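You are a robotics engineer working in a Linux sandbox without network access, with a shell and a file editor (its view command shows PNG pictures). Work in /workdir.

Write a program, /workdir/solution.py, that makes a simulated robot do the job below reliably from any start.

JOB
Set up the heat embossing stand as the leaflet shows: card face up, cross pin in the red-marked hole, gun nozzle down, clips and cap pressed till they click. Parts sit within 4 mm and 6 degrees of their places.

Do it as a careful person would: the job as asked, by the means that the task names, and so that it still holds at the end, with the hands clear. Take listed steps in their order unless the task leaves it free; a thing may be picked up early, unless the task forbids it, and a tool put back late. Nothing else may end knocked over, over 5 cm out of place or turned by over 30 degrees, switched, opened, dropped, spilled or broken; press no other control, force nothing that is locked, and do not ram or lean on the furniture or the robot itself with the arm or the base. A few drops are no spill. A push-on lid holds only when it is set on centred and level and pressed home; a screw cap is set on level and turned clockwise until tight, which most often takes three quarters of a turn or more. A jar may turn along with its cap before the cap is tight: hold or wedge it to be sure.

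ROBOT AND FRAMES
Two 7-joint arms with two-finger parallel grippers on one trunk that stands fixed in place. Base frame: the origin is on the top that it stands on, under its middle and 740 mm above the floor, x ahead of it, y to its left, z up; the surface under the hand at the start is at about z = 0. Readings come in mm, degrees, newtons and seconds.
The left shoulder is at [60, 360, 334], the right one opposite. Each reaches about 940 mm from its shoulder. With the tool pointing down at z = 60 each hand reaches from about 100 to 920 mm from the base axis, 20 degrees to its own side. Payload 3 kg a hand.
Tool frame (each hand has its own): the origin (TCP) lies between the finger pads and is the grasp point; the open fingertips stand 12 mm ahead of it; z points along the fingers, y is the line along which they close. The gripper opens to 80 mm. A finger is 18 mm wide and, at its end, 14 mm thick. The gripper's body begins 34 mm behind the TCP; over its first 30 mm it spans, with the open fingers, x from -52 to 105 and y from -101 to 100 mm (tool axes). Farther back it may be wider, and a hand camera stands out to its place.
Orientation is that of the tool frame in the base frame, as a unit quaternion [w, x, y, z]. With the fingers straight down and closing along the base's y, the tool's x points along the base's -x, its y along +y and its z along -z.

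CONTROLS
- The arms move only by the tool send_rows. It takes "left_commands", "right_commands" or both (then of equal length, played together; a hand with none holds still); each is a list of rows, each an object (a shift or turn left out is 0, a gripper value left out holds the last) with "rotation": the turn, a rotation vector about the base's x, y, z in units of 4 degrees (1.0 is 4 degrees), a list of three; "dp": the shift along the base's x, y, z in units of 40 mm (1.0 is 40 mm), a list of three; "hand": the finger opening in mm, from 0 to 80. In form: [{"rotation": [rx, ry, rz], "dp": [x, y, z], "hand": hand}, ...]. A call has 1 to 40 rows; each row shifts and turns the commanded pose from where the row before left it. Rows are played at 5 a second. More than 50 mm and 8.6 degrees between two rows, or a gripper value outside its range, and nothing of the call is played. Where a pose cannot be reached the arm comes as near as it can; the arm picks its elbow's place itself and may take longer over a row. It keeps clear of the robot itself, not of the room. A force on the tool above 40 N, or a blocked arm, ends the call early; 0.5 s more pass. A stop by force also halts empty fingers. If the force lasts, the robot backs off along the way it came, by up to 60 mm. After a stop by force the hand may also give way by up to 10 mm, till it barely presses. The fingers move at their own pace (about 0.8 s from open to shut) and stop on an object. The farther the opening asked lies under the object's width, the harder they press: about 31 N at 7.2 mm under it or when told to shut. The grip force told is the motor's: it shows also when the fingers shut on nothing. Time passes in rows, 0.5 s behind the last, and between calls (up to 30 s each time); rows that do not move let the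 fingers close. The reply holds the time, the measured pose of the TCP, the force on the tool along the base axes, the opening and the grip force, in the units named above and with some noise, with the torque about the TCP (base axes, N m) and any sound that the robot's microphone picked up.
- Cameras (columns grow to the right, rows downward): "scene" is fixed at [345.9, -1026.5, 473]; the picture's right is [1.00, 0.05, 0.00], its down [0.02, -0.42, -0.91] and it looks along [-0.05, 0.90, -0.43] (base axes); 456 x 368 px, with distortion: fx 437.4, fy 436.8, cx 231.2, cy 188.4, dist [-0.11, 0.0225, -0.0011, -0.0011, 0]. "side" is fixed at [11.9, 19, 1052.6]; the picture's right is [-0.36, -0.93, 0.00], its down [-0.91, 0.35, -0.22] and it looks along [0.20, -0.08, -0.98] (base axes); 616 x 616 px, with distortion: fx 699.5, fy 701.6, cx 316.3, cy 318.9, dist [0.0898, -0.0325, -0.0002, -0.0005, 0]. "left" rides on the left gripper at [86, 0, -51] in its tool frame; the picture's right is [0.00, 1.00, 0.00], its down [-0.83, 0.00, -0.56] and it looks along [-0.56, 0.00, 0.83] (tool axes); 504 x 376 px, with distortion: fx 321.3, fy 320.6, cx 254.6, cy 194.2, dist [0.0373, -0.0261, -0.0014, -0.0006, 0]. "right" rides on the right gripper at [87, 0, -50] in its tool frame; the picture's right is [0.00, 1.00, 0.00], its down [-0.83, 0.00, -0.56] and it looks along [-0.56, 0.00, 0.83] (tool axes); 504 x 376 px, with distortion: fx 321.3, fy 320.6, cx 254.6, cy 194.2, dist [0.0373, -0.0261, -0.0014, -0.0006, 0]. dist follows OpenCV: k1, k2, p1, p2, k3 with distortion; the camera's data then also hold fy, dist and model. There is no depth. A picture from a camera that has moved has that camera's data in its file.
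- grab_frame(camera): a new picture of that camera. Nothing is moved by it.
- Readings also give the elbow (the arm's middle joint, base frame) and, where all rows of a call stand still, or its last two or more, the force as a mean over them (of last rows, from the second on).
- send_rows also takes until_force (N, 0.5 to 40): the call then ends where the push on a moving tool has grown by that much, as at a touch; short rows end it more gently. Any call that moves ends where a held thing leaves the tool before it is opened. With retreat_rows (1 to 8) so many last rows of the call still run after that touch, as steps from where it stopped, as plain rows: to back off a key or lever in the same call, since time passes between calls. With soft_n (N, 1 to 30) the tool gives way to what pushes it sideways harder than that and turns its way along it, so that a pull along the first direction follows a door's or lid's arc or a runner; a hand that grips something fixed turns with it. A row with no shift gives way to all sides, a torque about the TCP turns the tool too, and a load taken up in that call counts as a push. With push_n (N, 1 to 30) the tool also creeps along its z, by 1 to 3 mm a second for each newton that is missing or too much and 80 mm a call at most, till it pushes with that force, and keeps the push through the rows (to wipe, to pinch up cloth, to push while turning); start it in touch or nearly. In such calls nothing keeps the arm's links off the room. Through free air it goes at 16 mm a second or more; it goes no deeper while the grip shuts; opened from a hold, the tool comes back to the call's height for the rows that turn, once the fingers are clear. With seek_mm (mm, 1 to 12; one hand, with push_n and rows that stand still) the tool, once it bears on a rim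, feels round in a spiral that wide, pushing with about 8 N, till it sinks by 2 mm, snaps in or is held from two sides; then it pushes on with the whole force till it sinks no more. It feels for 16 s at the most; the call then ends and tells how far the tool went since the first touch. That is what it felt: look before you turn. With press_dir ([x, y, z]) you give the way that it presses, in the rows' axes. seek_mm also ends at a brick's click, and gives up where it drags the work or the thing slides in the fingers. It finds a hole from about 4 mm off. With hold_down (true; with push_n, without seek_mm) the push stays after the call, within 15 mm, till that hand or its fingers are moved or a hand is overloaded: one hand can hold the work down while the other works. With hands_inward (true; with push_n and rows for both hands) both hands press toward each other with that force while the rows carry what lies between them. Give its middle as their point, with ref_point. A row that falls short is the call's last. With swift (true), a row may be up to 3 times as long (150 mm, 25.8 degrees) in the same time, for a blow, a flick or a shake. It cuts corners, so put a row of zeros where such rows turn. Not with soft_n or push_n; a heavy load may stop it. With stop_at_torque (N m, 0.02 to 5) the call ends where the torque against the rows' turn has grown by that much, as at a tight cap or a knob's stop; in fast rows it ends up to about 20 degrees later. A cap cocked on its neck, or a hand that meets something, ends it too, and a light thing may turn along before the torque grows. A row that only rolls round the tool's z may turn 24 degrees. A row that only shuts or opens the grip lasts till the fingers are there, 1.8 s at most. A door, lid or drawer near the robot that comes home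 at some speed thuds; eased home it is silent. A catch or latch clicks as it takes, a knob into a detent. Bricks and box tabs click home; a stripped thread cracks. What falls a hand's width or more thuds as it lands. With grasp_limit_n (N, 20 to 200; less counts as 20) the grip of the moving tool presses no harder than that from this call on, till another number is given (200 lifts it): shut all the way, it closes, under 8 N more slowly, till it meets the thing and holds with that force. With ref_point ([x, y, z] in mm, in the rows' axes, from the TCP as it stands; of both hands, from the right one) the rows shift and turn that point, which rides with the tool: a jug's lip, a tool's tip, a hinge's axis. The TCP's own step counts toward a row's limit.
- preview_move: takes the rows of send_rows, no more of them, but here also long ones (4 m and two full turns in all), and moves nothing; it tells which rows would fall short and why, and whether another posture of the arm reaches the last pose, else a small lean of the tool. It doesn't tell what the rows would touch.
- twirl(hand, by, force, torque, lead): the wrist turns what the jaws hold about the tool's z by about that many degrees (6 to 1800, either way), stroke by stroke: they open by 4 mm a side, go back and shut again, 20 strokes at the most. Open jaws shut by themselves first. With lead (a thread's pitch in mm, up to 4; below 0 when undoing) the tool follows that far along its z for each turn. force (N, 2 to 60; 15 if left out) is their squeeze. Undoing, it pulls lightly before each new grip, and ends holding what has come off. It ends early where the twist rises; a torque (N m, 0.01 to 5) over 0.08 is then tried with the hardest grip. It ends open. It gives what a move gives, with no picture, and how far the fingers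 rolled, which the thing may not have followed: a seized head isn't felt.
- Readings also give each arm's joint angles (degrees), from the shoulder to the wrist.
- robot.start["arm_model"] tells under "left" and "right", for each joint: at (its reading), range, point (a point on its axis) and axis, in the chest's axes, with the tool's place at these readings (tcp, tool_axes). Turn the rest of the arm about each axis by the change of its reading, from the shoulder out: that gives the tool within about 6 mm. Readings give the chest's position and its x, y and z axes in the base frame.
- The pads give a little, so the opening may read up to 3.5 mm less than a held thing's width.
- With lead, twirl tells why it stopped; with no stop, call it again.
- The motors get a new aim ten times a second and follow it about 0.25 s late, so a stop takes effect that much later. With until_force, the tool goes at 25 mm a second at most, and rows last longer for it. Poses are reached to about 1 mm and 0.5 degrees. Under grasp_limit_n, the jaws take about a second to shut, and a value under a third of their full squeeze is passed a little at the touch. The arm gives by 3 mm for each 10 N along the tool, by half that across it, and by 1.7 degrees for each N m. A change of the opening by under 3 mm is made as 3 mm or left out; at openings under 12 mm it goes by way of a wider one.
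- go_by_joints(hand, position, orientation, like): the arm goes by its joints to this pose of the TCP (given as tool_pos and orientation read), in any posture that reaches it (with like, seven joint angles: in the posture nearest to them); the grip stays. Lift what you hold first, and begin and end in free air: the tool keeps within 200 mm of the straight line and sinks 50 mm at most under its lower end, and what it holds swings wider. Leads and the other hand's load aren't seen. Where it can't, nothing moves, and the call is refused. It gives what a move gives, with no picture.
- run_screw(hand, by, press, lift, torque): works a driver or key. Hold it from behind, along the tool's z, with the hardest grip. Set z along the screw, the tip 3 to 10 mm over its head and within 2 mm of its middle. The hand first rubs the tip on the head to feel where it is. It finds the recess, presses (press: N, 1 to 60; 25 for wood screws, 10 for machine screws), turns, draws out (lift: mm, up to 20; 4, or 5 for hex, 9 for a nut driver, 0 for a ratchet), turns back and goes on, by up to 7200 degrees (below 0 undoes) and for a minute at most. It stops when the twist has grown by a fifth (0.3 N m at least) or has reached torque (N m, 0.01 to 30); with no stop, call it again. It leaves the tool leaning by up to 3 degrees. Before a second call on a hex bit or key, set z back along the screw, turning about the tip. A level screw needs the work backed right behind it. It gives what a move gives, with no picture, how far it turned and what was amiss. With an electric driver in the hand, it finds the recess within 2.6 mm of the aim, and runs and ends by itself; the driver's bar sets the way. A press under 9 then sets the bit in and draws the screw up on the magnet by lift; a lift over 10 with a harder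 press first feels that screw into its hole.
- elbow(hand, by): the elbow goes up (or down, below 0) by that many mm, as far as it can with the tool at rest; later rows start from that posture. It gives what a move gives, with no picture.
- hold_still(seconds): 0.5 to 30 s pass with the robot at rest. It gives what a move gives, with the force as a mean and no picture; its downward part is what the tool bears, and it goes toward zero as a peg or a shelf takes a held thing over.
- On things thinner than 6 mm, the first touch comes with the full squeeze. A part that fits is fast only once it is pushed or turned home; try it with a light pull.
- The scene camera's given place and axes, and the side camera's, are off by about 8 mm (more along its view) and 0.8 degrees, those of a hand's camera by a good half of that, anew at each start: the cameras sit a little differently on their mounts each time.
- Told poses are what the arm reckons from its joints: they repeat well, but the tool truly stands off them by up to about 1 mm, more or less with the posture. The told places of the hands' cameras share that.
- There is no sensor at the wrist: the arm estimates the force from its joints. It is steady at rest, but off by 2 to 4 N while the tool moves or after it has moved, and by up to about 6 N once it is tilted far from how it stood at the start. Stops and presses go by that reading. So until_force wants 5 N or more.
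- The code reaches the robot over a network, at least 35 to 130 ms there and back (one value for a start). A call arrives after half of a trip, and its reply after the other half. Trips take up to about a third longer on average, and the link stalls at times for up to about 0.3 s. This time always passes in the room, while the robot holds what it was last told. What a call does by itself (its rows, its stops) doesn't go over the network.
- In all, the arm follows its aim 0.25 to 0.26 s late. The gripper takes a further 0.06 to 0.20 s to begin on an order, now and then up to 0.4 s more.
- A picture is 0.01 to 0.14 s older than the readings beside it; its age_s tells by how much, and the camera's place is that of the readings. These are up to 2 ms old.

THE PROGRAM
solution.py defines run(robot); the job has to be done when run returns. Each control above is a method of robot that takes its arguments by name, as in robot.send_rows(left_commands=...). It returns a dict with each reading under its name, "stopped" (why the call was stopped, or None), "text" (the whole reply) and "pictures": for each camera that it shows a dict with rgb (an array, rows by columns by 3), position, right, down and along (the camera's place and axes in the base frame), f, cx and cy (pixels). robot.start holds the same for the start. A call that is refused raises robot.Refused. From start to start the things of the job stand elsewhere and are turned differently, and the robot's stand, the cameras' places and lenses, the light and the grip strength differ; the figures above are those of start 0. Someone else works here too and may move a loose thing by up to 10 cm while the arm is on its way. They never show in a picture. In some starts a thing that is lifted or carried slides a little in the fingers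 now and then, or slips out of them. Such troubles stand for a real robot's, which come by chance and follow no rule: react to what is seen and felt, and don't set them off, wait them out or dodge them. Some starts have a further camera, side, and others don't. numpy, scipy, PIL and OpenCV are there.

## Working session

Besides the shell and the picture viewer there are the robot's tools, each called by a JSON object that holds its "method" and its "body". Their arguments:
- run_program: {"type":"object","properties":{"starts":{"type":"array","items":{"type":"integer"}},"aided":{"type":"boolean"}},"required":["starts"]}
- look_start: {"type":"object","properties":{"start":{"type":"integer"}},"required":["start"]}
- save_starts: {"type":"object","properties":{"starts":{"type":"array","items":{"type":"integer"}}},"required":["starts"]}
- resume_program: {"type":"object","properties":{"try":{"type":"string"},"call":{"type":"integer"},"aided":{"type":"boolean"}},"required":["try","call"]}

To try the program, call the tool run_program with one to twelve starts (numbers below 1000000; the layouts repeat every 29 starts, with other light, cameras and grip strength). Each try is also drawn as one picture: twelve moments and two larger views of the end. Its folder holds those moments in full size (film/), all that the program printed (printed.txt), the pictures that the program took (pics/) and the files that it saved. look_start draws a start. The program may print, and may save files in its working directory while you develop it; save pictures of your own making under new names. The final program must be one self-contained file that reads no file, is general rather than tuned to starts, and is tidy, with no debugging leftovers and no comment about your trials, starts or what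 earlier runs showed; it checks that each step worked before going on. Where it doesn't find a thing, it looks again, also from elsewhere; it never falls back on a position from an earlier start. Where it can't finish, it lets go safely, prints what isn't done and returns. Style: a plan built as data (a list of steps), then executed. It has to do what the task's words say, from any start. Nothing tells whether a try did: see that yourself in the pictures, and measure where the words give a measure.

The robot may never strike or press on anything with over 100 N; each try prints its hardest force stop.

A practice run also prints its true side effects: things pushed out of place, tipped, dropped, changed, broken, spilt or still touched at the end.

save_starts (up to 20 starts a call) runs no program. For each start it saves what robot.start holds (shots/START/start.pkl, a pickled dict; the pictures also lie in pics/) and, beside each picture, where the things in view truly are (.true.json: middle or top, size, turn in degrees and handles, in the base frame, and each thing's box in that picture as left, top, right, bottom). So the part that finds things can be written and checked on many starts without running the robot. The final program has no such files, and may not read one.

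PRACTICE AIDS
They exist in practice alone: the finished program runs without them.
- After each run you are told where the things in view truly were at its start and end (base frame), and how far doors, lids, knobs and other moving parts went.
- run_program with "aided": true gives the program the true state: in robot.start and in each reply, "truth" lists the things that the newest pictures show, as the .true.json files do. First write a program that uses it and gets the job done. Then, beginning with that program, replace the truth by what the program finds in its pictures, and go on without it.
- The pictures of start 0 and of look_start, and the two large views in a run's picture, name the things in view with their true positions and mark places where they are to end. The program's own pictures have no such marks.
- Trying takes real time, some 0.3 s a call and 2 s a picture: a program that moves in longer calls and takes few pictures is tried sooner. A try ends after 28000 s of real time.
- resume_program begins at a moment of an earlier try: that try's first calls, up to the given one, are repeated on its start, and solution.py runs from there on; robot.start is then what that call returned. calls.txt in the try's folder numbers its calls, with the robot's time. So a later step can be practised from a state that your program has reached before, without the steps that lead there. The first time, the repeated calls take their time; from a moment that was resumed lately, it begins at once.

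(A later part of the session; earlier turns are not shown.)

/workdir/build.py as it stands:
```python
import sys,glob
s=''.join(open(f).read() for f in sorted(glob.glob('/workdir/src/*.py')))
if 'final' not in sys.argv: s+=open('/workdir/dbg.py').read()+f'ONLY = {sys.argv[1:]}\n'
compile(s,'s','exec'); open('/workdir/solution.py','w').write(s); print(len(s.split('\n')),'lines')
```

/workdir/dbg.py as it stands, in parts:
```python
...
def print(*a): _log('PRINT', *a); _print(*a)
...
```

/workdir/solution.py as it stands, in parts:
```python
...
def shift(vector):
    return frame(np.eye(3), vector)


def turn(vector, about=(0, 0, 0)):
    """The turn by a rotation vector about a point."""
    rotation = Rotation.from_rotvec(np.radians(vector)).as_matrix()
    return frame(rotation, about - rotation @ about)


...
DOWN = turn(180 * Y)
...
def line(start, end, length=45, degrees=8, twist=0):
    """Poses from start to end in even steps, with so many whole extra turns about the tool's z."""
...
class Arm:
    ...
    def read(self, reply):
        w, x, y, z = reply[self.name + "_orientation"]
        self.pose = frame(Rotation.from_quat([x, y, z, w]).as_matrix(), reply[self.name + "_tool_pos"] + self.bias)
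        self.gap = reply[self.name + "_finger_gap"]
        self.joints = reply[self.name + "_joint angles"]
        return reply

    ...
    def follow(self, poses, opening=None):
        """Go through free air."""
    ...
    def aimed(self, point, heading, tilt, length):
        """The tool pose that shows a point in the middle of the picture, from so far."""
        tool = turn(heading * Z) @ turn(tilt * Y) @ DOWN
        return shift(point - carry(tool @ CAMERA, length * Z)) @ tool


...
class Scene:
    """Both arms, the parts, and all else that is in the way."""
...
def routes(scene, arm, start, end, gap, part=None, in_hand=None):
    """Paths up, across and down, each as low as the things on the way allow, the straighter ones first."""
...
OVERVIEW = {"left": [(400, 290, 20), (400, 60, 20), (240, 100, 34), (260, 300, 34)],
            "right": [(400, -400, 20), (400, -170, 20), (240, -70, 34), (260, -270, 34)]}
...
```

{"method": "run_program", "body": {"starts": [4], "aided": true}}

```text
start 4: the program ran to its end; ended at 90 s after 52 calls; force stops 0; side effects: none; picture: runs/028_start4/film.png
truly, at the start (base frame, mm): gold powder pot middle [175.0, -68.0, 17.0], turned -108.0 degrees; copper powder pot middle [202.0, 36.0, 19.0], turned -154.0 degrees; silver powder pot middle [272.0, -97.0, 28.0], turned 105.0 degrees; white tile middle [472.0, 333.0, 13.0], turned -97.0 degrees; powdered card middle [380.0, 255.0, 20.0], turned -90.0 degrees; square column middle [490.0, 135.0, 88.0], turned -90.0 degrees; cross pin middle [405.0, -238.0, 18.0], turned 152.0 degrees; holder arm middle [372.0, 145.0, 25.0], turned -90.0 degrees; cordless heat gun middle [496.0, -310.0, 32.0], turned -180.0 degrees; red clip middle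 [239.0, 286.0, 18.0], turned 10.0 degrees; red clip middle [292.0, 385.0, 9.0], turned -134.0 degrees; column cap middle [238.0, 153.0, 17.0], turned -109.0 degrees; heat stand leaflet middle [674.0, -55.0, 133.0], turned -90.0 degrees; stand base middle [430.0, -50.0, 31.0], turned -90.0 degrees; purple project board middle [385.0, -50.0, 16.0], turned -90.0 degrees; napkin middle [431.0, 511.0, 27.0], its own corners [[329.0, 617.0, 45.0], [367.0, 480.0, 0.0], [522.0, 415.0, 8.0], [581.0, 496.0, 15.0]], 23% lying open
truly, at the end (base frame, mm): gold powder pot middle [175.0, -68.0, 17.0], turned -108.0 degrees; copper powder pot middle [202.0, 36.0, 19.0], turned -154.0 degrees; silver powder pot middle [272.0, -97.0, 28.0], turned 105.0 degrees; white tile middle [472.0, 333.0, 13.0], turned -97.0 degrees; powdered card middle [380.0, 255.0, 20.0], turned -90.0 degrees; square column middle [490.0, 135.0, 88.0], turned -90.0 degrees; cross pin middle [405.0, -238.0, 18.0], turned 152.0 degrees; holder arm middle [372.0, 145.0, 25.0], turned -90.0 degrees; cordless heat gun middle [496.0, -310.0, 32.0], turned -180.0 degrees; red clip middle [239.0, 286.0, 18.0], turned 10.0 degrees; red clip middle [292.0, 385.0, 9.0], turned -134.0 degrees; column cap middle [238.0, 153.0, 17.0], turned -109.0 degrees
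ov 400 290 e[ 78. 354. 660.] j[  6. -11.   3. 130.   3.  81.   7.] 
ov 400 60 e[144. 311. 646.] j[ 17.   3.  16. 114.  10.  80.  30.] 
ov 240 100 e[ 27. 347. 659.] j[ 20. -19.  17. 140.  24.  88.  27.] 
ov 260 300 e[-23. 371. 650.] j[  8. -29.   1. 149.   6.  94.   8.] 
far e[245. 131. 476.] j[  46.   50.   19.   59.  -15.   73. -167.] 
park e[  3. 370. 655.] j[  0. -25.  -7. 122.  -3.  82.  -5.] [186, 231, 270, 307, 337, 362, 374, 376, 373, 370]
ov 400 290 e[ 78. 355. 660.] j[  6. -11.   2. 130.   3.  81.   7.] 
ov 400 60 e[146. 310. 645.] j[ 18.   3.  15. 114.  10.  80.  30.] 
ov 240 100 e[ 23. 349. 658.] j[ 21. -20.  16. 141.  24.  87.  27.] 
ov 260 300 e[-20. 372. 650.] j[  9. -29.   0. 149.   6.  94.   8.] 
far e[243. 134. 483.] j[  46.   49.   19.   62.  -15.   71. -167.] 
park e[  2. 371. 655.] j[  1. -25.  -7. 122.  -3.  82.  -5.] [187, 231, 272, 308, 338, 364, 376, 379, 375, 371]
ov 400 290 e[ 80. 356. 660.] j[  7. -11.   1. 130.   3.  81.   7.] 
ov 400 60 e[144. 310. 646.] j[ 18.   3.  14. 114.  10.  80.  30.] 
ov 240 100 e[ 29. 349. 659.] j[ 21. -19.  15. 140.  23.  88.  27.] 
ov 260 300 e[-24. 374. 649.] j[  9. -30.  -0. 150.   5.  94.   8.] 
   up e[-24. 374. 649.] j[  9. -30.   0. 149.   5.  94.   8.] 1.0  ['left hand out of reach, approached as far as the arm can']
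far e[244. 131. 477.] j[  46.   50.   18.   60.  -14.   73. -167.] 
   up e[243. 131. 478.] j[  46.   50.   18.   60.  -14.   72. -167.] 0.9  ['left hand out of reach, approached as far as the arm can']
park e[  4. 375. 655.] j[  2. -24.  -9. 122.  -3.  83.  -5.] [185, 229, 270, 306, 337, 364, 379, 381, 378, 375]
   up e[  4. 375. 655.] j[  2. -24.  -9. 122.  -3.  83.  -5.] 0.9  ['left hand out of reach, approached as far as the arm can']
```

```bash
cd /workdir && grep -E "leg silver|shut" runs/022_start9/log.txt | tail -5 | cut -c1-150; python3 build.py final && cat >> solution.py <<'E'


def run(robot):
    scene = Scene(robot)
    arm, right = scene.arms
    right.follow(line(right.pose, right.parking))
    def swivel(r):
        e = np.array(r['left_elbow']); return f"e{e.round()} j{np.round(r['left_joint angles'])}"
    def goto(pose, tag, chunk=40):
        path = next(routes(scene, arm, arm.pose, pose, 80))
        rows = arm.rows(path); ys = []
        for k in range(0, len(rows), chunk):
            r = arm.read(robot.send_rows(left_commands=rows[k:k + chunk])); ys.append(round(r['left_elbow'][1]))
            if r['stopped']: print('STOP', r['stopped'][:80]); break
        print(tag, swivel(r), ys if chunk < 40 else '')
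    def up():
        r = arm.read(robot.elbow(hand='left', by=300)); print('   up', swivel(r))
    def tool(p, tilt, cam): return shift(p) @ turn((cam + 180) * Z) @ turn(tilt * Y) @ DOWN
    for chunk in (40, 3):
        goto(tool([230, -240, 150], 12, 50), 'pick')
        goto(tool([481, -200, 200], 12, 130), 'far')
        goto(arm.parking, 'park', chunk)
    for k in range(3):
        for heading, tilt in ((-90, 5), (180, 5), (0, 5)):
            goto(arm.aimed(np.array([400, -66, 10]), heading, tilt, 340), f'lr {heading}')
        for x, y, tilt in OVERVIEW['left'][::3]:
            goto(arm.aimed([x, y, 400], 0, tilt, 0), f'ov {x} {y}')
        goto(arm.parking, 'park')
    up()
E
```

```text
[211 358] leg silver pot left [198. -265. 33.] tilt 25 cam 26 -> [481. -286. 54.] tilt 18 cam 140 0.4s
[217 365] leg silver pot left [198. -264. 34.] tilt 16 cam 21 -> [481. -286. 54.] tilt 18 cam 140 0.4s
[223 370] leg silver pot left [198. -264. 35.] tilt 9 cam 24 -> [481. -286. 54.] tilt 18 cam 140 0.4s
[229 380] shut 33.9 [66. 41. 11. 112. -17. 20. -67.] [529. 1. 19. -79.]
[259 423] shut 19.9 [26. 17. 12. 127. -6. 37. -48.] [465. 0. 37. -52.]
1731 lines
```

{"method": "run_program", "body": {"starts": [4], "aided": true}}

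```text
start 4: the program ran to its end; ended at 94 s after 31 calls; force stops 0; side effects: none; picture: runs/029_start4/film.png
truly, at the start (base frame, mm): gold powder pot middle [175.0, -68.0, 17.0], turned -108.0 degrees; copper powder pot middle [202.0, 36.0, 19.0], turned -154.0 degrees; silver powder pot middle [272.0, -97.0, 28.0], turned 105.0 degrees; white tile middle [472.0, 333.0, 13.0], turned -97.0 degrees; powdered card middle [380.0, 255.0, 20.0], turned -90.0 degrees; square column middle [490.0, 135.0, 88.0], turned -90.0 degrees; cross pin middle [405.0, -238.0, 18.0], turned 152.0 degrees; holder arm middle [372.0, 145.0, 25.0], turned -90.0 degrees; cordless heat gun middle [496.0, -310.0, 32.0], turned -180.0 degrees; red clip middle [239.0, 286.0, 18.0], turned 10.0 degrees; red clip middle [292.0, 385.0, 9.0], turned -134.0 degrees; column cap middle [238.0, 153.0, 17.0], turned -109.0 degrees; heat stand leaflet middle [674.0, -55.0, 133.0], turned -90.0 degrees; stand base middle [430.0, -50.0, 31.0], turned -90.0 degrees; purple project board middle [385.0, -50.0, 16.0], turned -90.0 degrees; napkin middle [431.0, 511.0, 27.0], its own corners [[329.0, 617.0, 45.0], [367.0, 480.0, 0.0], [522.0, 415.0, 8.0], [581.0, 496.0, 15.0]], 23% lying open
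truly, at the end (base frame, mm): gold powder pot middle [175.0, -68.0, 17.0], turned -108.0 degrees; copper powder pot middle [202.0, 36.0, 19.0], turned -154.0 degrees; silver powder pot middle [272.0, -97.0, 28.0], turned 105.0 degrees; white tile middle [472.0, 333.0, 13.0], turned -97.0 degrees; powdered card middle [380.0, 255.0, 20.0], turned -90.0 degrees; square column middle [490.0, 135.0, 88.0], turned -90.0 degrees; cross pin middle [405.0, -238.0, 18.0], turned 152.0 degrees; holder arm middle [372.0, 145.0, 25.0], turned -90.0 degrees; cordless heat gun middle [496.0, -310.0, 32.0], turned -180.0 degrees; red clip middle [239.0, 286.0, 18.0], turned 10.0 degrees; red clip middle [292.0, 385.0, 9.0], turned -134.0 degrees; column cap middle [238.0, 153.0, 17.0], turned -109.0 degrees
pick e[184. 156. 557.] j[ 48.  34.  32. 103. -32.  60. -34.] 
far e[253. 161. 508.] j[ 41.  44.  18.  73. -12.  77.   9.] 
park e[  1. 378. 655.] j[  4. -25. -10. 122.  -4.  82.  -4.] 
pick e[171. 154. 561.] j[ 52.  32.  27. 103. -28.  58. -36.] 
far e[245. 155. 508.] j[44. 43. 13. 72. -8. 77.  7.] 
park e[ -0. 394. 653.] j[ 11. -26. -16. 122.  -6.  83.  -2.] [210, 280, 336, 375, 391, 394]
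lr -90 e[104. 313. 654.] j[ 42.  -3.   4. 135.  -4.  52. -41.] 
lr 180 e[170. 259. 625.] j[  38.   13.    8.  116.   -7.   48. -130.] 
lr 0 e[ 98. 296. 652.] j[ 48.  -2.  10. 133.   6.  51.  54.] 
ov 400 290 e[ 83. 381. 659.] j[ 31. -12. -21. 130.  -1.  81.  11.] 
ov 260 300 e[-10. 434. 645.] j[ 31. -31. -20. 149.  -1.  94.  17.] 
park e[  2. 436. 646.] j[ 28. -28. -29. 122. -13.  84.   4.] 
lr -90 e[108. 315. 654.] j[ 59.  -3. -13. 135.  -5.  52. -40.] 
lr 180 e[154. 246. 625.] j[  57.   12.  -12.  116.   -1.   48. -134.] 
lr 0 e[101. 297. 652.] j[ 66.  -1.  -8. 133.   5.  51.  54.] 
ov 400 290 e[ 88. 408. 656.] j[ 50. -15. -40. 130.  -5.  81.  15.] 
ov 260 300 e[  4. 487. 630.] j[ 47. -36. -34. 149.  -7.  94.  25.] 
park e[  9. 485. 631.] j[ 45. -34. -40. 121. -21.  87.  12.] 
lr -90 e[114. 324. 654.] j[ 83.  -4. -37. 135.  -7.  52. -39.] 
lr 180 e[137. 227. 622.] j[  77.   15.  -32.  116.    6.   48. -138.] 
lr 0 e[104. 301. 652.] j[ 91.  -2. -33. 133.   4.  51.  55.] 
ov 400 290 e[100. 454. 644.] j[ 70. -22. -57. 130. -12.  82.  22.] 
ov 260 300 e[ 22. 537. 606.] j[ 59. -43. -45. 149. -12.  96.  33.] 
park e[ 24. 537. 606.] j[ 59. -42. -47. 120. -29.  92.  19.] 
   up e[  2. 407. 652.] j[ 17. -26. -20. 122.  -9.  84.  -0.]
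```

```bash
cd /workdir && ls && wc -l src/*.py && cat build.py dbg.py && cat src/a_geometry.py src/b_shapes.py
```

```text
base.py
build.py
dbg.py
dev.py
ed.py
geo.py
main.py
meas.py
mont.py
ov.py
p1.py
p2.py
pics
res.py
runs
s1.py
s2.py
s3.py
shape.py
shots
solution.py
src
src_022
start0
t1.py
t10.py
t11.py
t2.py
t3.py
t4.py
t5.py
t6.py
t7.py
t8.py
t9.py
tab.py
v
  283 src/a_geometry.py
  134 src/b_shapes.py
  275 src/c_vision.py
  117 src/d_finding.py
  171 src/e_arm.py
  181 src/f_scene.py
  187 src/g_planning.py
  288 src/h_skills.py
   94 src/i_plan.py
 1730 total
import sys,glob
s=''.join(open(f).read() for f in sorted(glob.glob('/workdir/src/*.py')))
if 'final' not in sys.argv: s+=open('/workdir/dbg.py').read()+f'ONLY = {sys.argv[1:]}\n'
compile(s,'s','exec'); open('/workdir/solution.py','w').write(s); print(len(s.split('\n')),'lines')


# ======== DEBUG
import time as _time, traceback as _tb
np.set_printoptions(precision=1, suppress=True, linewidth=200)
_T = {'truth': [], 't': 0, 'n': 0, 'seen': set()}
_NAMES = {'tile': 'white tile', 'card': 'powdered card', 'column': 'square column', 'pin': 'cross pin', 'holder': 'holder arm', 'cap': 'column cap',
          'gun': 'heat gun', 'first clip': 'red clip', 'second clip': 'red clip', 'base': 'stand base'}
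def _err(part):
    if not part.body: return 'none'
    key = _NAMES.get(part.name, part.name.replace(' pot', ' powder pot'))
    c = [t for t in _T['truth'] if key in t['name']]
    if not c: return f'at{part.body.middle} lean {angle(part.body.pose[:3,2],Z):.1f}'
    t = min(c, key=lambda t: distance(part.body.middle, t['centre']))
    return f"e{part.body.middle - t['centre']} lean {angle(part.body.pose[:3,2],-Z if part.name=='pin' else Z):.1f}/{t['tilt']}" + (f" yaw {np.degrees(np.arctan2(part.body.pose[1,0],part.body.pose[0,0])):.1f}/{t['yaw']:.0f}" if len(getattr(part.kind,'spins',()))<3 else '')
def _log(*a): open('log.txt', 'a').write(' '.join(f"[{_T['n']} {_T['t']:.0f}] {' '.join(map(str, a))}".split()).replace('[ ', '[') + '\n')
_print = print
def print(*a): _log('PRINT', *a); _print(*a)
class _Robot:
    def __init__(s, r): s.r = r; s.start = r.start; s.Refused = r.Refused; _T['truth'] = r.start.get('truth', [])
    def __getattr__(s, k):
        def call(**kw):
            _T['n'] += 1
            rep = getattr(s.r, k)(**kw)
            if k == 'grab_frame': _T['truth'] = rep.get('truth', [])
            _T['t'] = rep.get('t', _T['t']); _T['rep'] = rep
            _T['elbow'] = min([_T.get('elbow', 999)] + [rep[h + '_elbow'][2] for h in SIDES if h + '_elbow' in rep])
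            for key in rep:
                if key not in s.start and key not in ('truth',):
                    if key.startswith(('stops so far', 'taken', 'stopped in')) or 'allow a turn' in key or 'mean force' in key: continue
                    if 'force on the tool' not in key and (k != 'preview_move' or 'short' in key): _log('   ', k, key, '=', str(rep[key])[:150], *([rep['left_contact_force'][2], rep['right_contact_force'][2]] if key == 'heard' else []))
            if rep.get('stopped') and 'as much as was asked' not in rep['stopped']: _log('    STOPPED', rep['stopped'][:160])
            return rep
        return call
def _wrap(owner, name, after):
    f = owner[name] if isinstance(owner, dict) else getattr(owner, name)
    def g(*a, **k):
        t0 = _time.process_time(); r = f(*a, **k); _T['cpu'] = _time.process_time() - t0; after(r, *a, **k); return r
    owner.__setitem__(name, g) if isinstance(owner, dict) else setattr(owner, name, g)
def _tool(p): return f"{p[:3,3].round()} tilt {angle(p[:3,2],-Z):.0f} cam {np.degrees(np.arctan2(p[1,0],p[0,0])):.0f}"
def _leg(r, scene, part, place):
    _log('leg', part.name, r.arm.name, _tool(r.taking), '->', _tool(r.leaving), 'STAGE' if r.place is not place else '', f"{_T['cpu']:.1f}s")
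_wrap(globals(), 'best_leg', _leg)
_wrap(Scene, 'refine', lambda r, s, p, v: _log('  refine', p.name, _err(p), f"{agreement(p.body,[v],s.others(p)):.2f}", len(p.views)))
_wrap(Scene, 'track', lambda r, s, v: _log('  track', *[f"{p.name} {_err(p)} {agreement(p.body,[v],s.others(p)):.2f} |" for p in (s.base, *[q for q in s.parts.values() if q.place and q.kind.play])]))
_wrap(Scene, 'confirm', lambda r, s, p, v: _log('  confirm', p.name, _err(p), f"{agreement(p.body,[v],s.others(p)):.2f}"))
_wrap(Scene, 'measure_load', lambda r, s, arm, v: _log('  load', arm.load.name, _err(arm.load), f"{agreement(arm.load.body,[v],s.others(arm.load)):.2f}"))
_REC = []; _VIEWS = []
def _rec(tag, s, p, v):
    _REC.append(dict(tag=tag, n=_T['n'], name=p.name, view=_VIEWS.index(v), mount=v.mount.pose, tool=v.tool, gap=v.gap,
                     poses={q.name: q.body.pose for q in (s.base, *s.parts.values()) if q.body}, truth=_T['truth']))
_wrap(Arm, 'look', lambda r, arm: _VIEWS.append(r))
_wrap(Scene, 'refine', lambda r, s, p, v: _rec('refine', s, p, v))
_wrap(Scene, 'track', lambda r, s, v: _rec('track', s, s.base, v))
_wrap(Scene, 'measure_load', lambda r, s, arm, v: _rec('load', s, arm.load, v))
_wrap(Scene, 'find', lambda r, s, p, *a: _log('  find', p.name, _err(p)))
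def _feel(r, arm, pose, *a, **k):
    rep = _T['rep']; r and _log('  feel', 'touch' if r else 'free', arm.pose[:3,3] - pose[:3,3], 'F', rep[arm.name + '_contact_force'], 'gap', arm.gap)
_wrap(Arm, 'feel', _feel)
_wrap(globals(), 'feel_home', lambda r, *a: _log(f'  short {r:.1f}'))
_wrap(Arm, 'wiggle', lambda r, arm, *a: _log('  wiggle', arm.pose[:3,3], _T['rep'][arm.name + '_contact_force']))
_wrap(Arm, 'shut', lambda r, arm, *a: _log('  shut', arm.gap, np.round(arm.joints), np.round(posture(arm.side, arm.pose)) - [0,0,0,45]))
_wrap(Arm, 'settle', lambda r, arm, pose, *a: _log('  settle', arm.pose[:3,3] - pose[:3,3], np.round(arm.joints), np.round(posture(arm.side, arm.pose)) - [0,0,0,45]))
_make_plan = make_plan
def make_plan(scene, views):
    import pickle
    plan = _make_plan(scene, views)
    return [s for s in plan if not ONLY or any(k in s.part.name for k in ONLY)]
_run = run
def run(robot):
    try: _run(_Robot(robot))
    except Exception as e: _log('EXC', repr(e) if isinstance(e, Trouble) else _tb.format_exc()[-700:])
    import pickle; pickle.dump(dict(rec=_REC, views=[dict(tool=v.tool, gap=v.gap, mount=v.mount.pose) for v in _VIEWS]), open('rec.pkl', 'wb'))
    _log('cpu', round(_time.process_time()), 'elbow', _T['elbow'])
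_inspect = inspect
def inspect(scene):
    _log('inspect'); _inspect(scene)
    vs = _VIEWS[-3:]
    _log('FINAL', *[f"{p.name}:{agreement(fit(p.body, vs, [2]*6, scene.others(p), 3), vs, scene.others(p)):.2f}" for p in scene.parts.values() if p.body])
"""Set up the heat embossing stand as its leaflet shows.

Every part is described by a few prisms. The hand cameras find it by its colour and measure it by
fitting the edges of those prisms; the same prisms serve to plan grips and paths that touch nothing
else. Lengths are in mm, angles in degrees, forces in N; poses are 4 x 4 matrices in the base frame.
"""
import itertools
from contextlib import suppress
from dataclasses import dataclass, field, replace
from functools import cache, cached_property

import cv2
import numpy as np
from scipy.spatial.transform import Rotation

X, Y, Z = np.eye(3)


class Trouble(Exception):
    """A step did not work; the text says what was seen or felt."""


# ---------------------------------------------------------------- poses

def unit(vectors):
    return vectors / np.maximum(np.linalg.norm(vectors, axis=-1, keepdims=True), 1e-9)


def dot(a, b):
    return (a * b).sum(-1)


def frame(rotation, position):
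    pose = np.eye(4)
    pose[:3, :3], pose[:3, 3] = rotation, position
    return pose


def shift(vector):
    return frame(np.eye(3), vector)


def turn(vector, about=(0, 0, 0)):
    """The turn by a rotation vector about a point."""
    rotation = Rotation.from_rotvec(np.radians(vector)).as_matrix()
    return frame(rotation, about - rotation @ about)


def inverse(pose):
    return frame(pose[:3, :3].T, -pose[:3, 3] @ pose[:3, :3])


def carry(pose, points):
    """Points of a frame as seen from outside it; for a stack of poses, once for each."""
    points = np.asarray(points)
    offset = pose[..., :3, 3] if points.ndim == 1 else pose[..., None, :3, 3]
    return points @ np.swapaxes(pose[..., :3, :3], -1, -2) + offset


def turn_between(start, end):
    return np.degrees(Rotation.from_matrix(end[:3, :3] @ start[:3, :3].T).as_rotvec())


def angle(a, b):
    return np.degrees(np.arccos(np.clip(dot(a, b), -1, 1)))


def swing(a, b):
    """The shortest rotation vector that takes direction a to direction b."""
    return unit(np.cross(a, b) + 1e-7 * Y) * angle(a, b)


def distance(a, b):
    return np.linalg.norm(a - b, axis=-1)


# ---------------------------------------------------------------- shapes

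@dataclass(eq=False)
class Prism:
    """A box (size along x, y) or a round body (diameter at foot, top) along its part's z."""
    round: bool
    size: tuple
    heights: tuple
    paint: str = None
    at: tuple = (0, 0)
    bore: float = 0
    bevel: float = 0
    edges: str = "top foot side"

    @cached_property
    def middle(self):
        return np.array([*self.at, np.mean(self.heights)])

    @cached_property
    def half(self):
        across = [max(self.size)] * 2 if self.round else self.size
        return np.array([*across, np.ptp(self.heights)]) / 2

    def outline(self, share, step, bore=False):
        """Points and outward normals round the prism at a share of its height."""
        z = self.heights[0] + share * np.ptp(self.heights)
        a, b = np.array((self.bore, self.bore) if bore else self.size) / 2
        if self.round:
            radius = a + share * (b - a)
            turns = np.linspace(0, 2 * np.pi, max(10, int(6.3 * radius / step)), endpoint=False)
            normals = np.c_[np.cos(turns), np.sin(turns), 0 * turns]
            points = radius * normals
        else:
            points, normals = [], []
            for normal, along, out, half in ((X, Y, a, b), (Y, X, b, a)):
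                count = int(2 * half / step) + 1
                run = (np.arange(count)[:, None] - (count - 1) / 2) * 2 * half / (count + 0.4)
                for sign in (1, -1):
                    points.append(sign * out * normal + run * along)
                    normals.append(np.tile(sign * normal, (count, 1)))
            points, normals = np.vstack(points), np.vstack(normals)
        return points + [*self.at, z], -normals if bore else normals

    def skin(self, step):
        """Points all over the surface."""
        shares = np.linspace(0, 1, int(2 * self.half[2] / step) + 2)
        points = [self.outline(share, step)[0] for share in shares]
        inner = self.bore / 2 / self.half[0]
        count = int((1 - inner) * min(self.half[:2]) / step) + 1
        for share, scale in itertools.product((0, 1), (np.arange(count) + 0.5) / count):
            scale = inner + (1 - inner) * scale
            rim = self.outline(share, step / scale)[0]
            points.append(self.middle + (rim - self.middle) * [scale, scale, 1])
        return np.vstack(points)

    def contour(self, eye, step):
        """Points and tangents of the edges that may show, and whether each is an outline."""
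        found = []
        for name, share, up in (("top", 1, Z), ("foot", 0, -Z)):
            for bore in {False, self.bore > 0} if name in self.edges else ():
                points, normals = self.outline(share, step, bore)
                tangents, rays = np.cross(normals, up), eye - points
                outer = (dot(normals, rays) > 0) != (rays @ up > 0)
                if self.bevel and not bore:
                    bulge = unit(np.cross(tangents, rays))
                    bulge *= np.sign(dot(bulge, normals + up))[:, None]
                    bulge = np.where(outer[:, None], bulge, unit(normals + up))
                    points = points + self.bevel * (bulge - normals - up)
                keep = outer | (self.bevel < 1.2) | bore
                found.append((points[keep], tangents[keep], outer[keep]))
        if "side" in self.edges:
            height = 2 * self.half[2]
            count = int(height / step) + 1
            shares = 0.5 + ((np.arange(count)[:, None] + 0.5) / count - 0.5) * (0.9 - 2 * self.bevel / height)
            axis = np.array([*self.at, self.heights[0]]) + shares * height * Z
            eye = eye - [*self.at, self.heights[0]]
            if self.round:
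                foot, slope = self.size[0] / 2, (self.size[1] - self.size[0]) / 2 / height
                share = (foot + slope * eye[2]) / max(np.hypot(*eye[:2]), 1e-6)
                for sign in (1, -1) if abs(share) < 0.99 else ():
                    heading = np.arctan2(eye[1], eye[0]) + sign * np.arccos(share)
                    out = np.array([np.cos(heading), np.sin(heading), 0])
                    found.append((axis + (foot + slope * height * shares) * out,
                                  np.tile(unit(Z + slope * out), (count, 1)), np.full(count, True)))
            else:
                for signs in itertools.product((1, -1), repeat=2):
                    facing = eye[:2] * signs > self.half[:2]
                    found.append((axis + [*(self.half[:2] * signs), 0], np.tile(Z, (count, 1)),
                                  np.full(count, facing[0] != facing[1])))
        return found

    def crossing(self, starts, rays, half):
        """Where rays enter and leave an endless prism of this kind and half size."""
        if self.round:
            a, b = dot(rays, rays), dot(starts, rays)
            root = np.sqrt(np.maximum(b * b - a * (dot(starts, starts) - half[0] ** 2), 0))
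            return (-b - root) / a, (-b + root) / a
        low, high = (-half - starts) / rays, (half - starts) / rays
        return np.minimum(low, high).max(1), np.maximum(low, high).min(1)

    def hides(self, points, eye, grow):
        """Which of the points the prism, grown by so much, hides from the eye."""
        starts, rays = points - self.middle, eye - points + 1e-7
        half = self.half + grow - 0.35 * self.bevel
        if self.round:
            half[:2] -= np.ptp(self.size) / 2
        low, high = (-half[2] - starts[:, 2]) / rays[:, 2], (half[2] - starts[:, 2]) / rays[:, 2]
        enter, leave = self.crossing(starts[:, :2], rays[:, :2], half[:2])
        enter = np.maximum(np.maximum(enter, np.minimum(low, high)), 0)
        leave = np.minimum(np.minimum(leave, np.maximum(low, high)), 1)
        hidden = leave > enter
        if self.bore:
            low, high = self.crossing(starts[:, :2], rays[:, :2], np.full(2, self.bore / 2 - grow))
            hidden &= (low > enter) | (high < leave)
        return hidden

    def gap(self, points):
        """The distance of points from the prism, below zero within it."""
        over = np.abs(points - self.middle)
        if self.round:
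            over = np.c_[np.hypot(over[:, 0], over[:, 1]), over[:, 2]] - self.half[1:]
        else:
            over = over - self.half
        return np.linalg.norm(np.maximum(over, 0), axis=1) + np.minimum(over.max(1), 0)


def box(length, width, low, high, paint=None, **more):
    return Prism(False, (length, width), (low, high), paint, **more)


def tube(diameter, low, high, paint=None, top=None, **more):
    return Prism(True, (diameter, top or diameter), (low, high), paint, **more)


@dataclass(eq=False)
class Shape:
    prisms: list

    @cached_property
    def bounds(self):
        return (np.min([p.middle - p.half for p in self.prisms], 0),
                np.max([p.middle + p.half for p in self.prisms], 0))

    @cached_property
    def middle(self):
        return np.mean(self.bounds, 0)

    @cached_property
    def radius(self):
        return distance(*self.bounds) / 2

    @cached_property
    def step(self):
        return 1.5 + self.radius / 25

    @cached_property
    def skin(self):
        """Points on the surface and the paint at each."""
        skins = [(prism.skin(2 * self.step), prism.paint) for prism in self.prisms]
        return (np.vstack([points for points, _ in skins]),
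                np.concatenate([[paint or ""] * len(points) for points, paint in skins]))

    def contour(self, eye):
        found = [edge for prism in self.prisms for edge in prism.contour(eye, self.step)]
        return [np.concatenate(column) for column in zip(*found)]

    def hides(self, points, eye, grow):
        return np.any([prism.hides(points, eye, grow) for prism in self.prisms], 0)

    def gap(self, points):
        return np.min([prism.gap(points) for prism in self.prisms], 0)


@dataclass(eq=False)
class Body:
    """A shape at a pose."""
    shape: Shape
    pose: np.ndarray

    @property
    def middle(self):
        return carry(self.pose, self.shape.middle)

    @property
    def points(self):
        return carry(self.pose, self.shape.skin[0])

    def moved(self, motion):
        return Body(self.shape, motion @ self.pose)

    def hides(self, points, eye, grow):
        back = inverse(self.pose)
        return self.shape.hides(carry(back, points), carry(back, eye), grow)

    def gap(self, points):
        """The distance of points from the body, below zero within it."""
        return self.shape.gap(carry(inverse(self.pose), points))

    def close(self, points, reach):
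        """The indices of the points that may lie within reach of the body."""
        middle, half = self.middle, np.abs(self.pose[:3, :3]) @ np.ptp(self.shape.bounds, axis=0) / 2 + reach
        found = np.flatnonzero(points[:, 2] < middle[2] + half[2])
        for axis in (1, 0):
            found = found[np.abs(points[found, axis] - middle[axis]) < half[axis]]
        return found


# ---------------------------------------------------------------- the kit

PLATE = 14
RINGS = [(-50, -86), (0, -86), (50, -86)]
SEAT = (-28, 35)
STUDS = [(-28, -18), (-28, 88)]
SOCKET = (48, 35)
HOLES = [62, 87, 112]
POWDERS = ["gold", "copper", "silver"]
HOLDER_REACH = 76

BASE = Shape(
    [box(149.6, 229.2, 0, PLATE, "slate", bevel=0.8),
     box(32.6, 32.6, PLATE, 43, "slate", at=SOCKET, bore=20.8, edges="top side")]
    + [tube(42, PLATE, 21.8, at=ring, bore=33) for ring in RINGS]
    + [prism for stud in STUDS for prism in (
        box(39.7, 15.7, PLATE, 19, at=stud, edges="top"),
        tube(16, 19, 25, at=stud, edges="top"),
        tube(5.8, 25, 32, at=stud, edges="top"))]
    + [box(3, 12, PLATE, 17, at=(SEAT[0] + x, SEAT[1] + y), edges="top")
       for x in (-30.6, 30.6) for y in (-36, 36)])
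TILE = Shape([box(56, 88, 0, 8, "white", bevel=0.8)])
CARD = Shape([box(54, 80, 0, 3, "black")])
CLIP = Shape([tube(34.2, 0, 3, "red", bevel=0.6), tube(18, 3, 18, "red", bevel=2.2, edges="top side")])
POTS = {powder: Shape([tube(32, 0, 27, powder, bevel=1.2, edges="foot side"),
                       tube(34.2, 27, 37.4, "white", bevel=0.8),
                       tube(26.8, 37, 37.6, powder, edges="top")]) for powder in POWDERS}
COLUMN = Shape([box(19.8, 19.8, 0, 150, "steel"), tube(8, 150, 157.6, "steel", edges="top side")])
PIN = Shape([tube(18, 0, 16, "orange", bevel=0.95), tube(5.6, 16, 53, "steel", edges="side"),
             tube(5.6, 53, 56, top=2, edges="top")])
HOLDER = Shape([box(30.5, 30.5, 0, 32, "black", bore=20.6),
                box(36, 13.5, 0, 15.8, "black", at=(-32.5, 0), edges="top foot"),
                tube(54, 0, 15.8, "black", at=(-HOLDER_REACH, 0), bore=37.8)])
CAP = Shape([tube(28, 0, 8, "black", bevel=1.2, edges="foot"), tube(28, 2, 16, "black", bevel=3, edges="top side")])
GUN = Shape([tube(19, 0, 26, "steel", top=33.5, edges="foot side"),
             tube(37, 26, 44, "teal", edges="foot side"), tube(46, 44, 150, "teal"),
             tube(46, 150, 190, "black", bevel=7, edges="top side")])
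BOARD = Shape([box(330, 780, 0, 9, "purple", edges="top")])
LEAFLET_FOOT = Shape([box(15, 420, 0, 1, "wood", at=(-7.5, 0)), box(15, 420, 0, 1, "white", at=(7.5, 0))])
LEAFLET = Shape([box(315, 440, -60, 4, at=(150, 0))])
LEAFLET_SLOPE = 61

BLOCK = Shape([box(37, 37, 0, 22, "wood", bore=22)])
CHOCKS = Shape([box(6, 28, 0, 3, at=(11, 0)), box(10, 22, 0, 6.5, at=(44, 0))])
RAILS = Shape([box(150, 56, 0, 7, at=(115, 0))])
RIBS = Shape([box(46, 72, 0, 6)])

# ---------------------------------------------------------------- how the parts are gripped

DOWN = turn(180 * Y)
ROUND = range(0, 360, 10)


def grips(points, headings, tilts, backs=(0,)):
    """Tool poses in a part's frame, with their costs; in each list the earlier entries are the better."""
    return [(shift(point) @ turn(heading * Z) @ turn(tilt * Y) @ DOWN @ shift(-back * Z),
             0.25 * first + 0.3 * second + 0.015 * abs(abs(tilt) - tilts[0]))
            for first, point in enumerate(points) for second, back in enumerate(backs)
            for tilt in tilts for heading in headings]


def both_ways(*tilts):
    return [sign * tilt for tilt in tilts for sign in (1, -1)[:1 + (tilt != 0)]]


@dataclass(eq=False)
class Kind:
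    """A sort of part: how it may rest and be gripped, the turns that leave it the same, its play in the stand."""
    shape: Shape
    leans: tuple
    width: float
    grips: list
    spins: tuple = (0,)
    squeeze: float = 200
    rest: Shape = None
    play: tuple = None
    sags: tuple = (0,)


def on_axis(*heights):
    return [(0, 0, height) for height in heights]


KINDS = {
    "gun": Kind(GUN, (90,), 46, grips(on_axis(105, 115, 95), [0], both_ways(*range(90, 54, -5)), (0, 3)),
                ROUND, rest=RAILS),
    "holder": Kind(HOLDER, (0,), 13.5, grips([(-31, 0, z) for z in (15, 17, 19)], [0, 180],
                                             both_ways(*range(0, 46, 5))), play=(0.5, 0.5, 0.5, 0.7, 1.5, 2)),
    "card": Kind(CARD, (0,), 54, grips([(0, y, 10.5) for y in (0, 12, -12)], [90, 270], [0], (0, 1.3)),
                 squeeze=20, rest=RIBS),
    "tile": Kind(TILE, (0,), 56, grips([(0, y, 13.7) for y in (0, 10, -10, 18, -18)], [90, 270],
                                       both_ways(0, 8, 16), (0, 1, 2)), (0, 180)),
    "column": Kind(COLUMN, (0, 90), 20, grips(on_axis(136), [0, 90, 180, 270], both_ways(*range(0, 91, 10))),
                   rest=BLOCK, play=(0.6, 0.6, 0.01, 0.01, 0.01, 1.5), sags=(0, 0.6, 1.2, 1.8, 2.4)),
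    "pin": Kind(PIN, (90,), 18, grips(on_axis(8, 6), [0], [130, 137, 123, 116, 90, -90], (5, 6.5, 8, 9.5)),
                range(0, 360, 5), rest=CHOCKS),
    "clip": Kind(CLIP, (0,), 18, grips(on_axis(17, 19, 21), [0], both_ways(0, 10, 20, 30)), ROUND),
    **{powder + " pot": Kind(POTS[powder], (0, 88), 34, grips(on_axis(31), [0], both_ways(*range(0, 85, 6))), ROUND)
       for powder in POWDERS},
    "cap": Kind(CAP, (0,), 28, grips(on_axis(14.5, 16.5, 18.5), [0], both_ways(0, 10, 20, 30)), ROUND)}

# ---------------------------------------------------------------- the robot and its room

SIDES = {"left": 1, "right": -1}
CAMERA = shift([86, 0, -50]) @ turn(-34.2 * Y) @ turn(90 * Z)
FINGERTIP = 12
PAD_CORNER = np.array([9.0, 9.35, 10.0])


def fingers(gap):
    """Both fingers in the tool frame."""
    return Shape([box(length, width, low, high, at=(0, side * (gap / 2 + out)))
                  for side in (1, -1) for length, width, out, low, high in (
                      (18, 14, 7, -7, FINGERTIP), (19, 13, 13.5, -20, -7), (21, 16, 18, -36, -20))])


PALM = Shape([box(48, 204, -60, -35), box(66, 204, -110, -60), box(28, 34, -86, -46, at=(-39, 0)),
              box(38, 28, -88, -48, at=(89, 0)), box(40, 20, -115, -74, at=(52, 0))])
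WRIST = tube(110, -270, -110)
TABLE, *ROOM = [Body(Shape([prism]), np.eye(4)) for prism in (
    box(3000, 3000, -500, 0), box(1000, 3000, 0, 1000, at=(1245, 0)), box(3000, 1000, 0, 1000, at=(0, 1095)),
    tube(108, 0, 52), box(164, 62, 0, 102, at=(-9, 0)), box(122, 52, 0, 1000, at=(-50, 0)),
    *(tube(176, 0, 420, at=(60, 360 * side)) for side in SIDES.values()))]


@cache
def hand_points(gap):
    """Points on the hand in the tool frame, and the room that each one needs."""
    tips = np.vstack([prism.skin(7) for prism in fingers(gap).prisms])
    palm = np.vstack([prism.skin(14) for prism in PALM.prisms])
    palm, wrist = palm[(palm[:, 2] > -90) & (PALM.gap(palm) > -1)], WRIST.skin(30)
    return (np.vstack([tips, palm, wrist]),
            np.r_[np.interp(tips[:, 2], (-20, FINGERTIP), (3, 1)), [6] * len(palm), [12] * len(wrist)])
```

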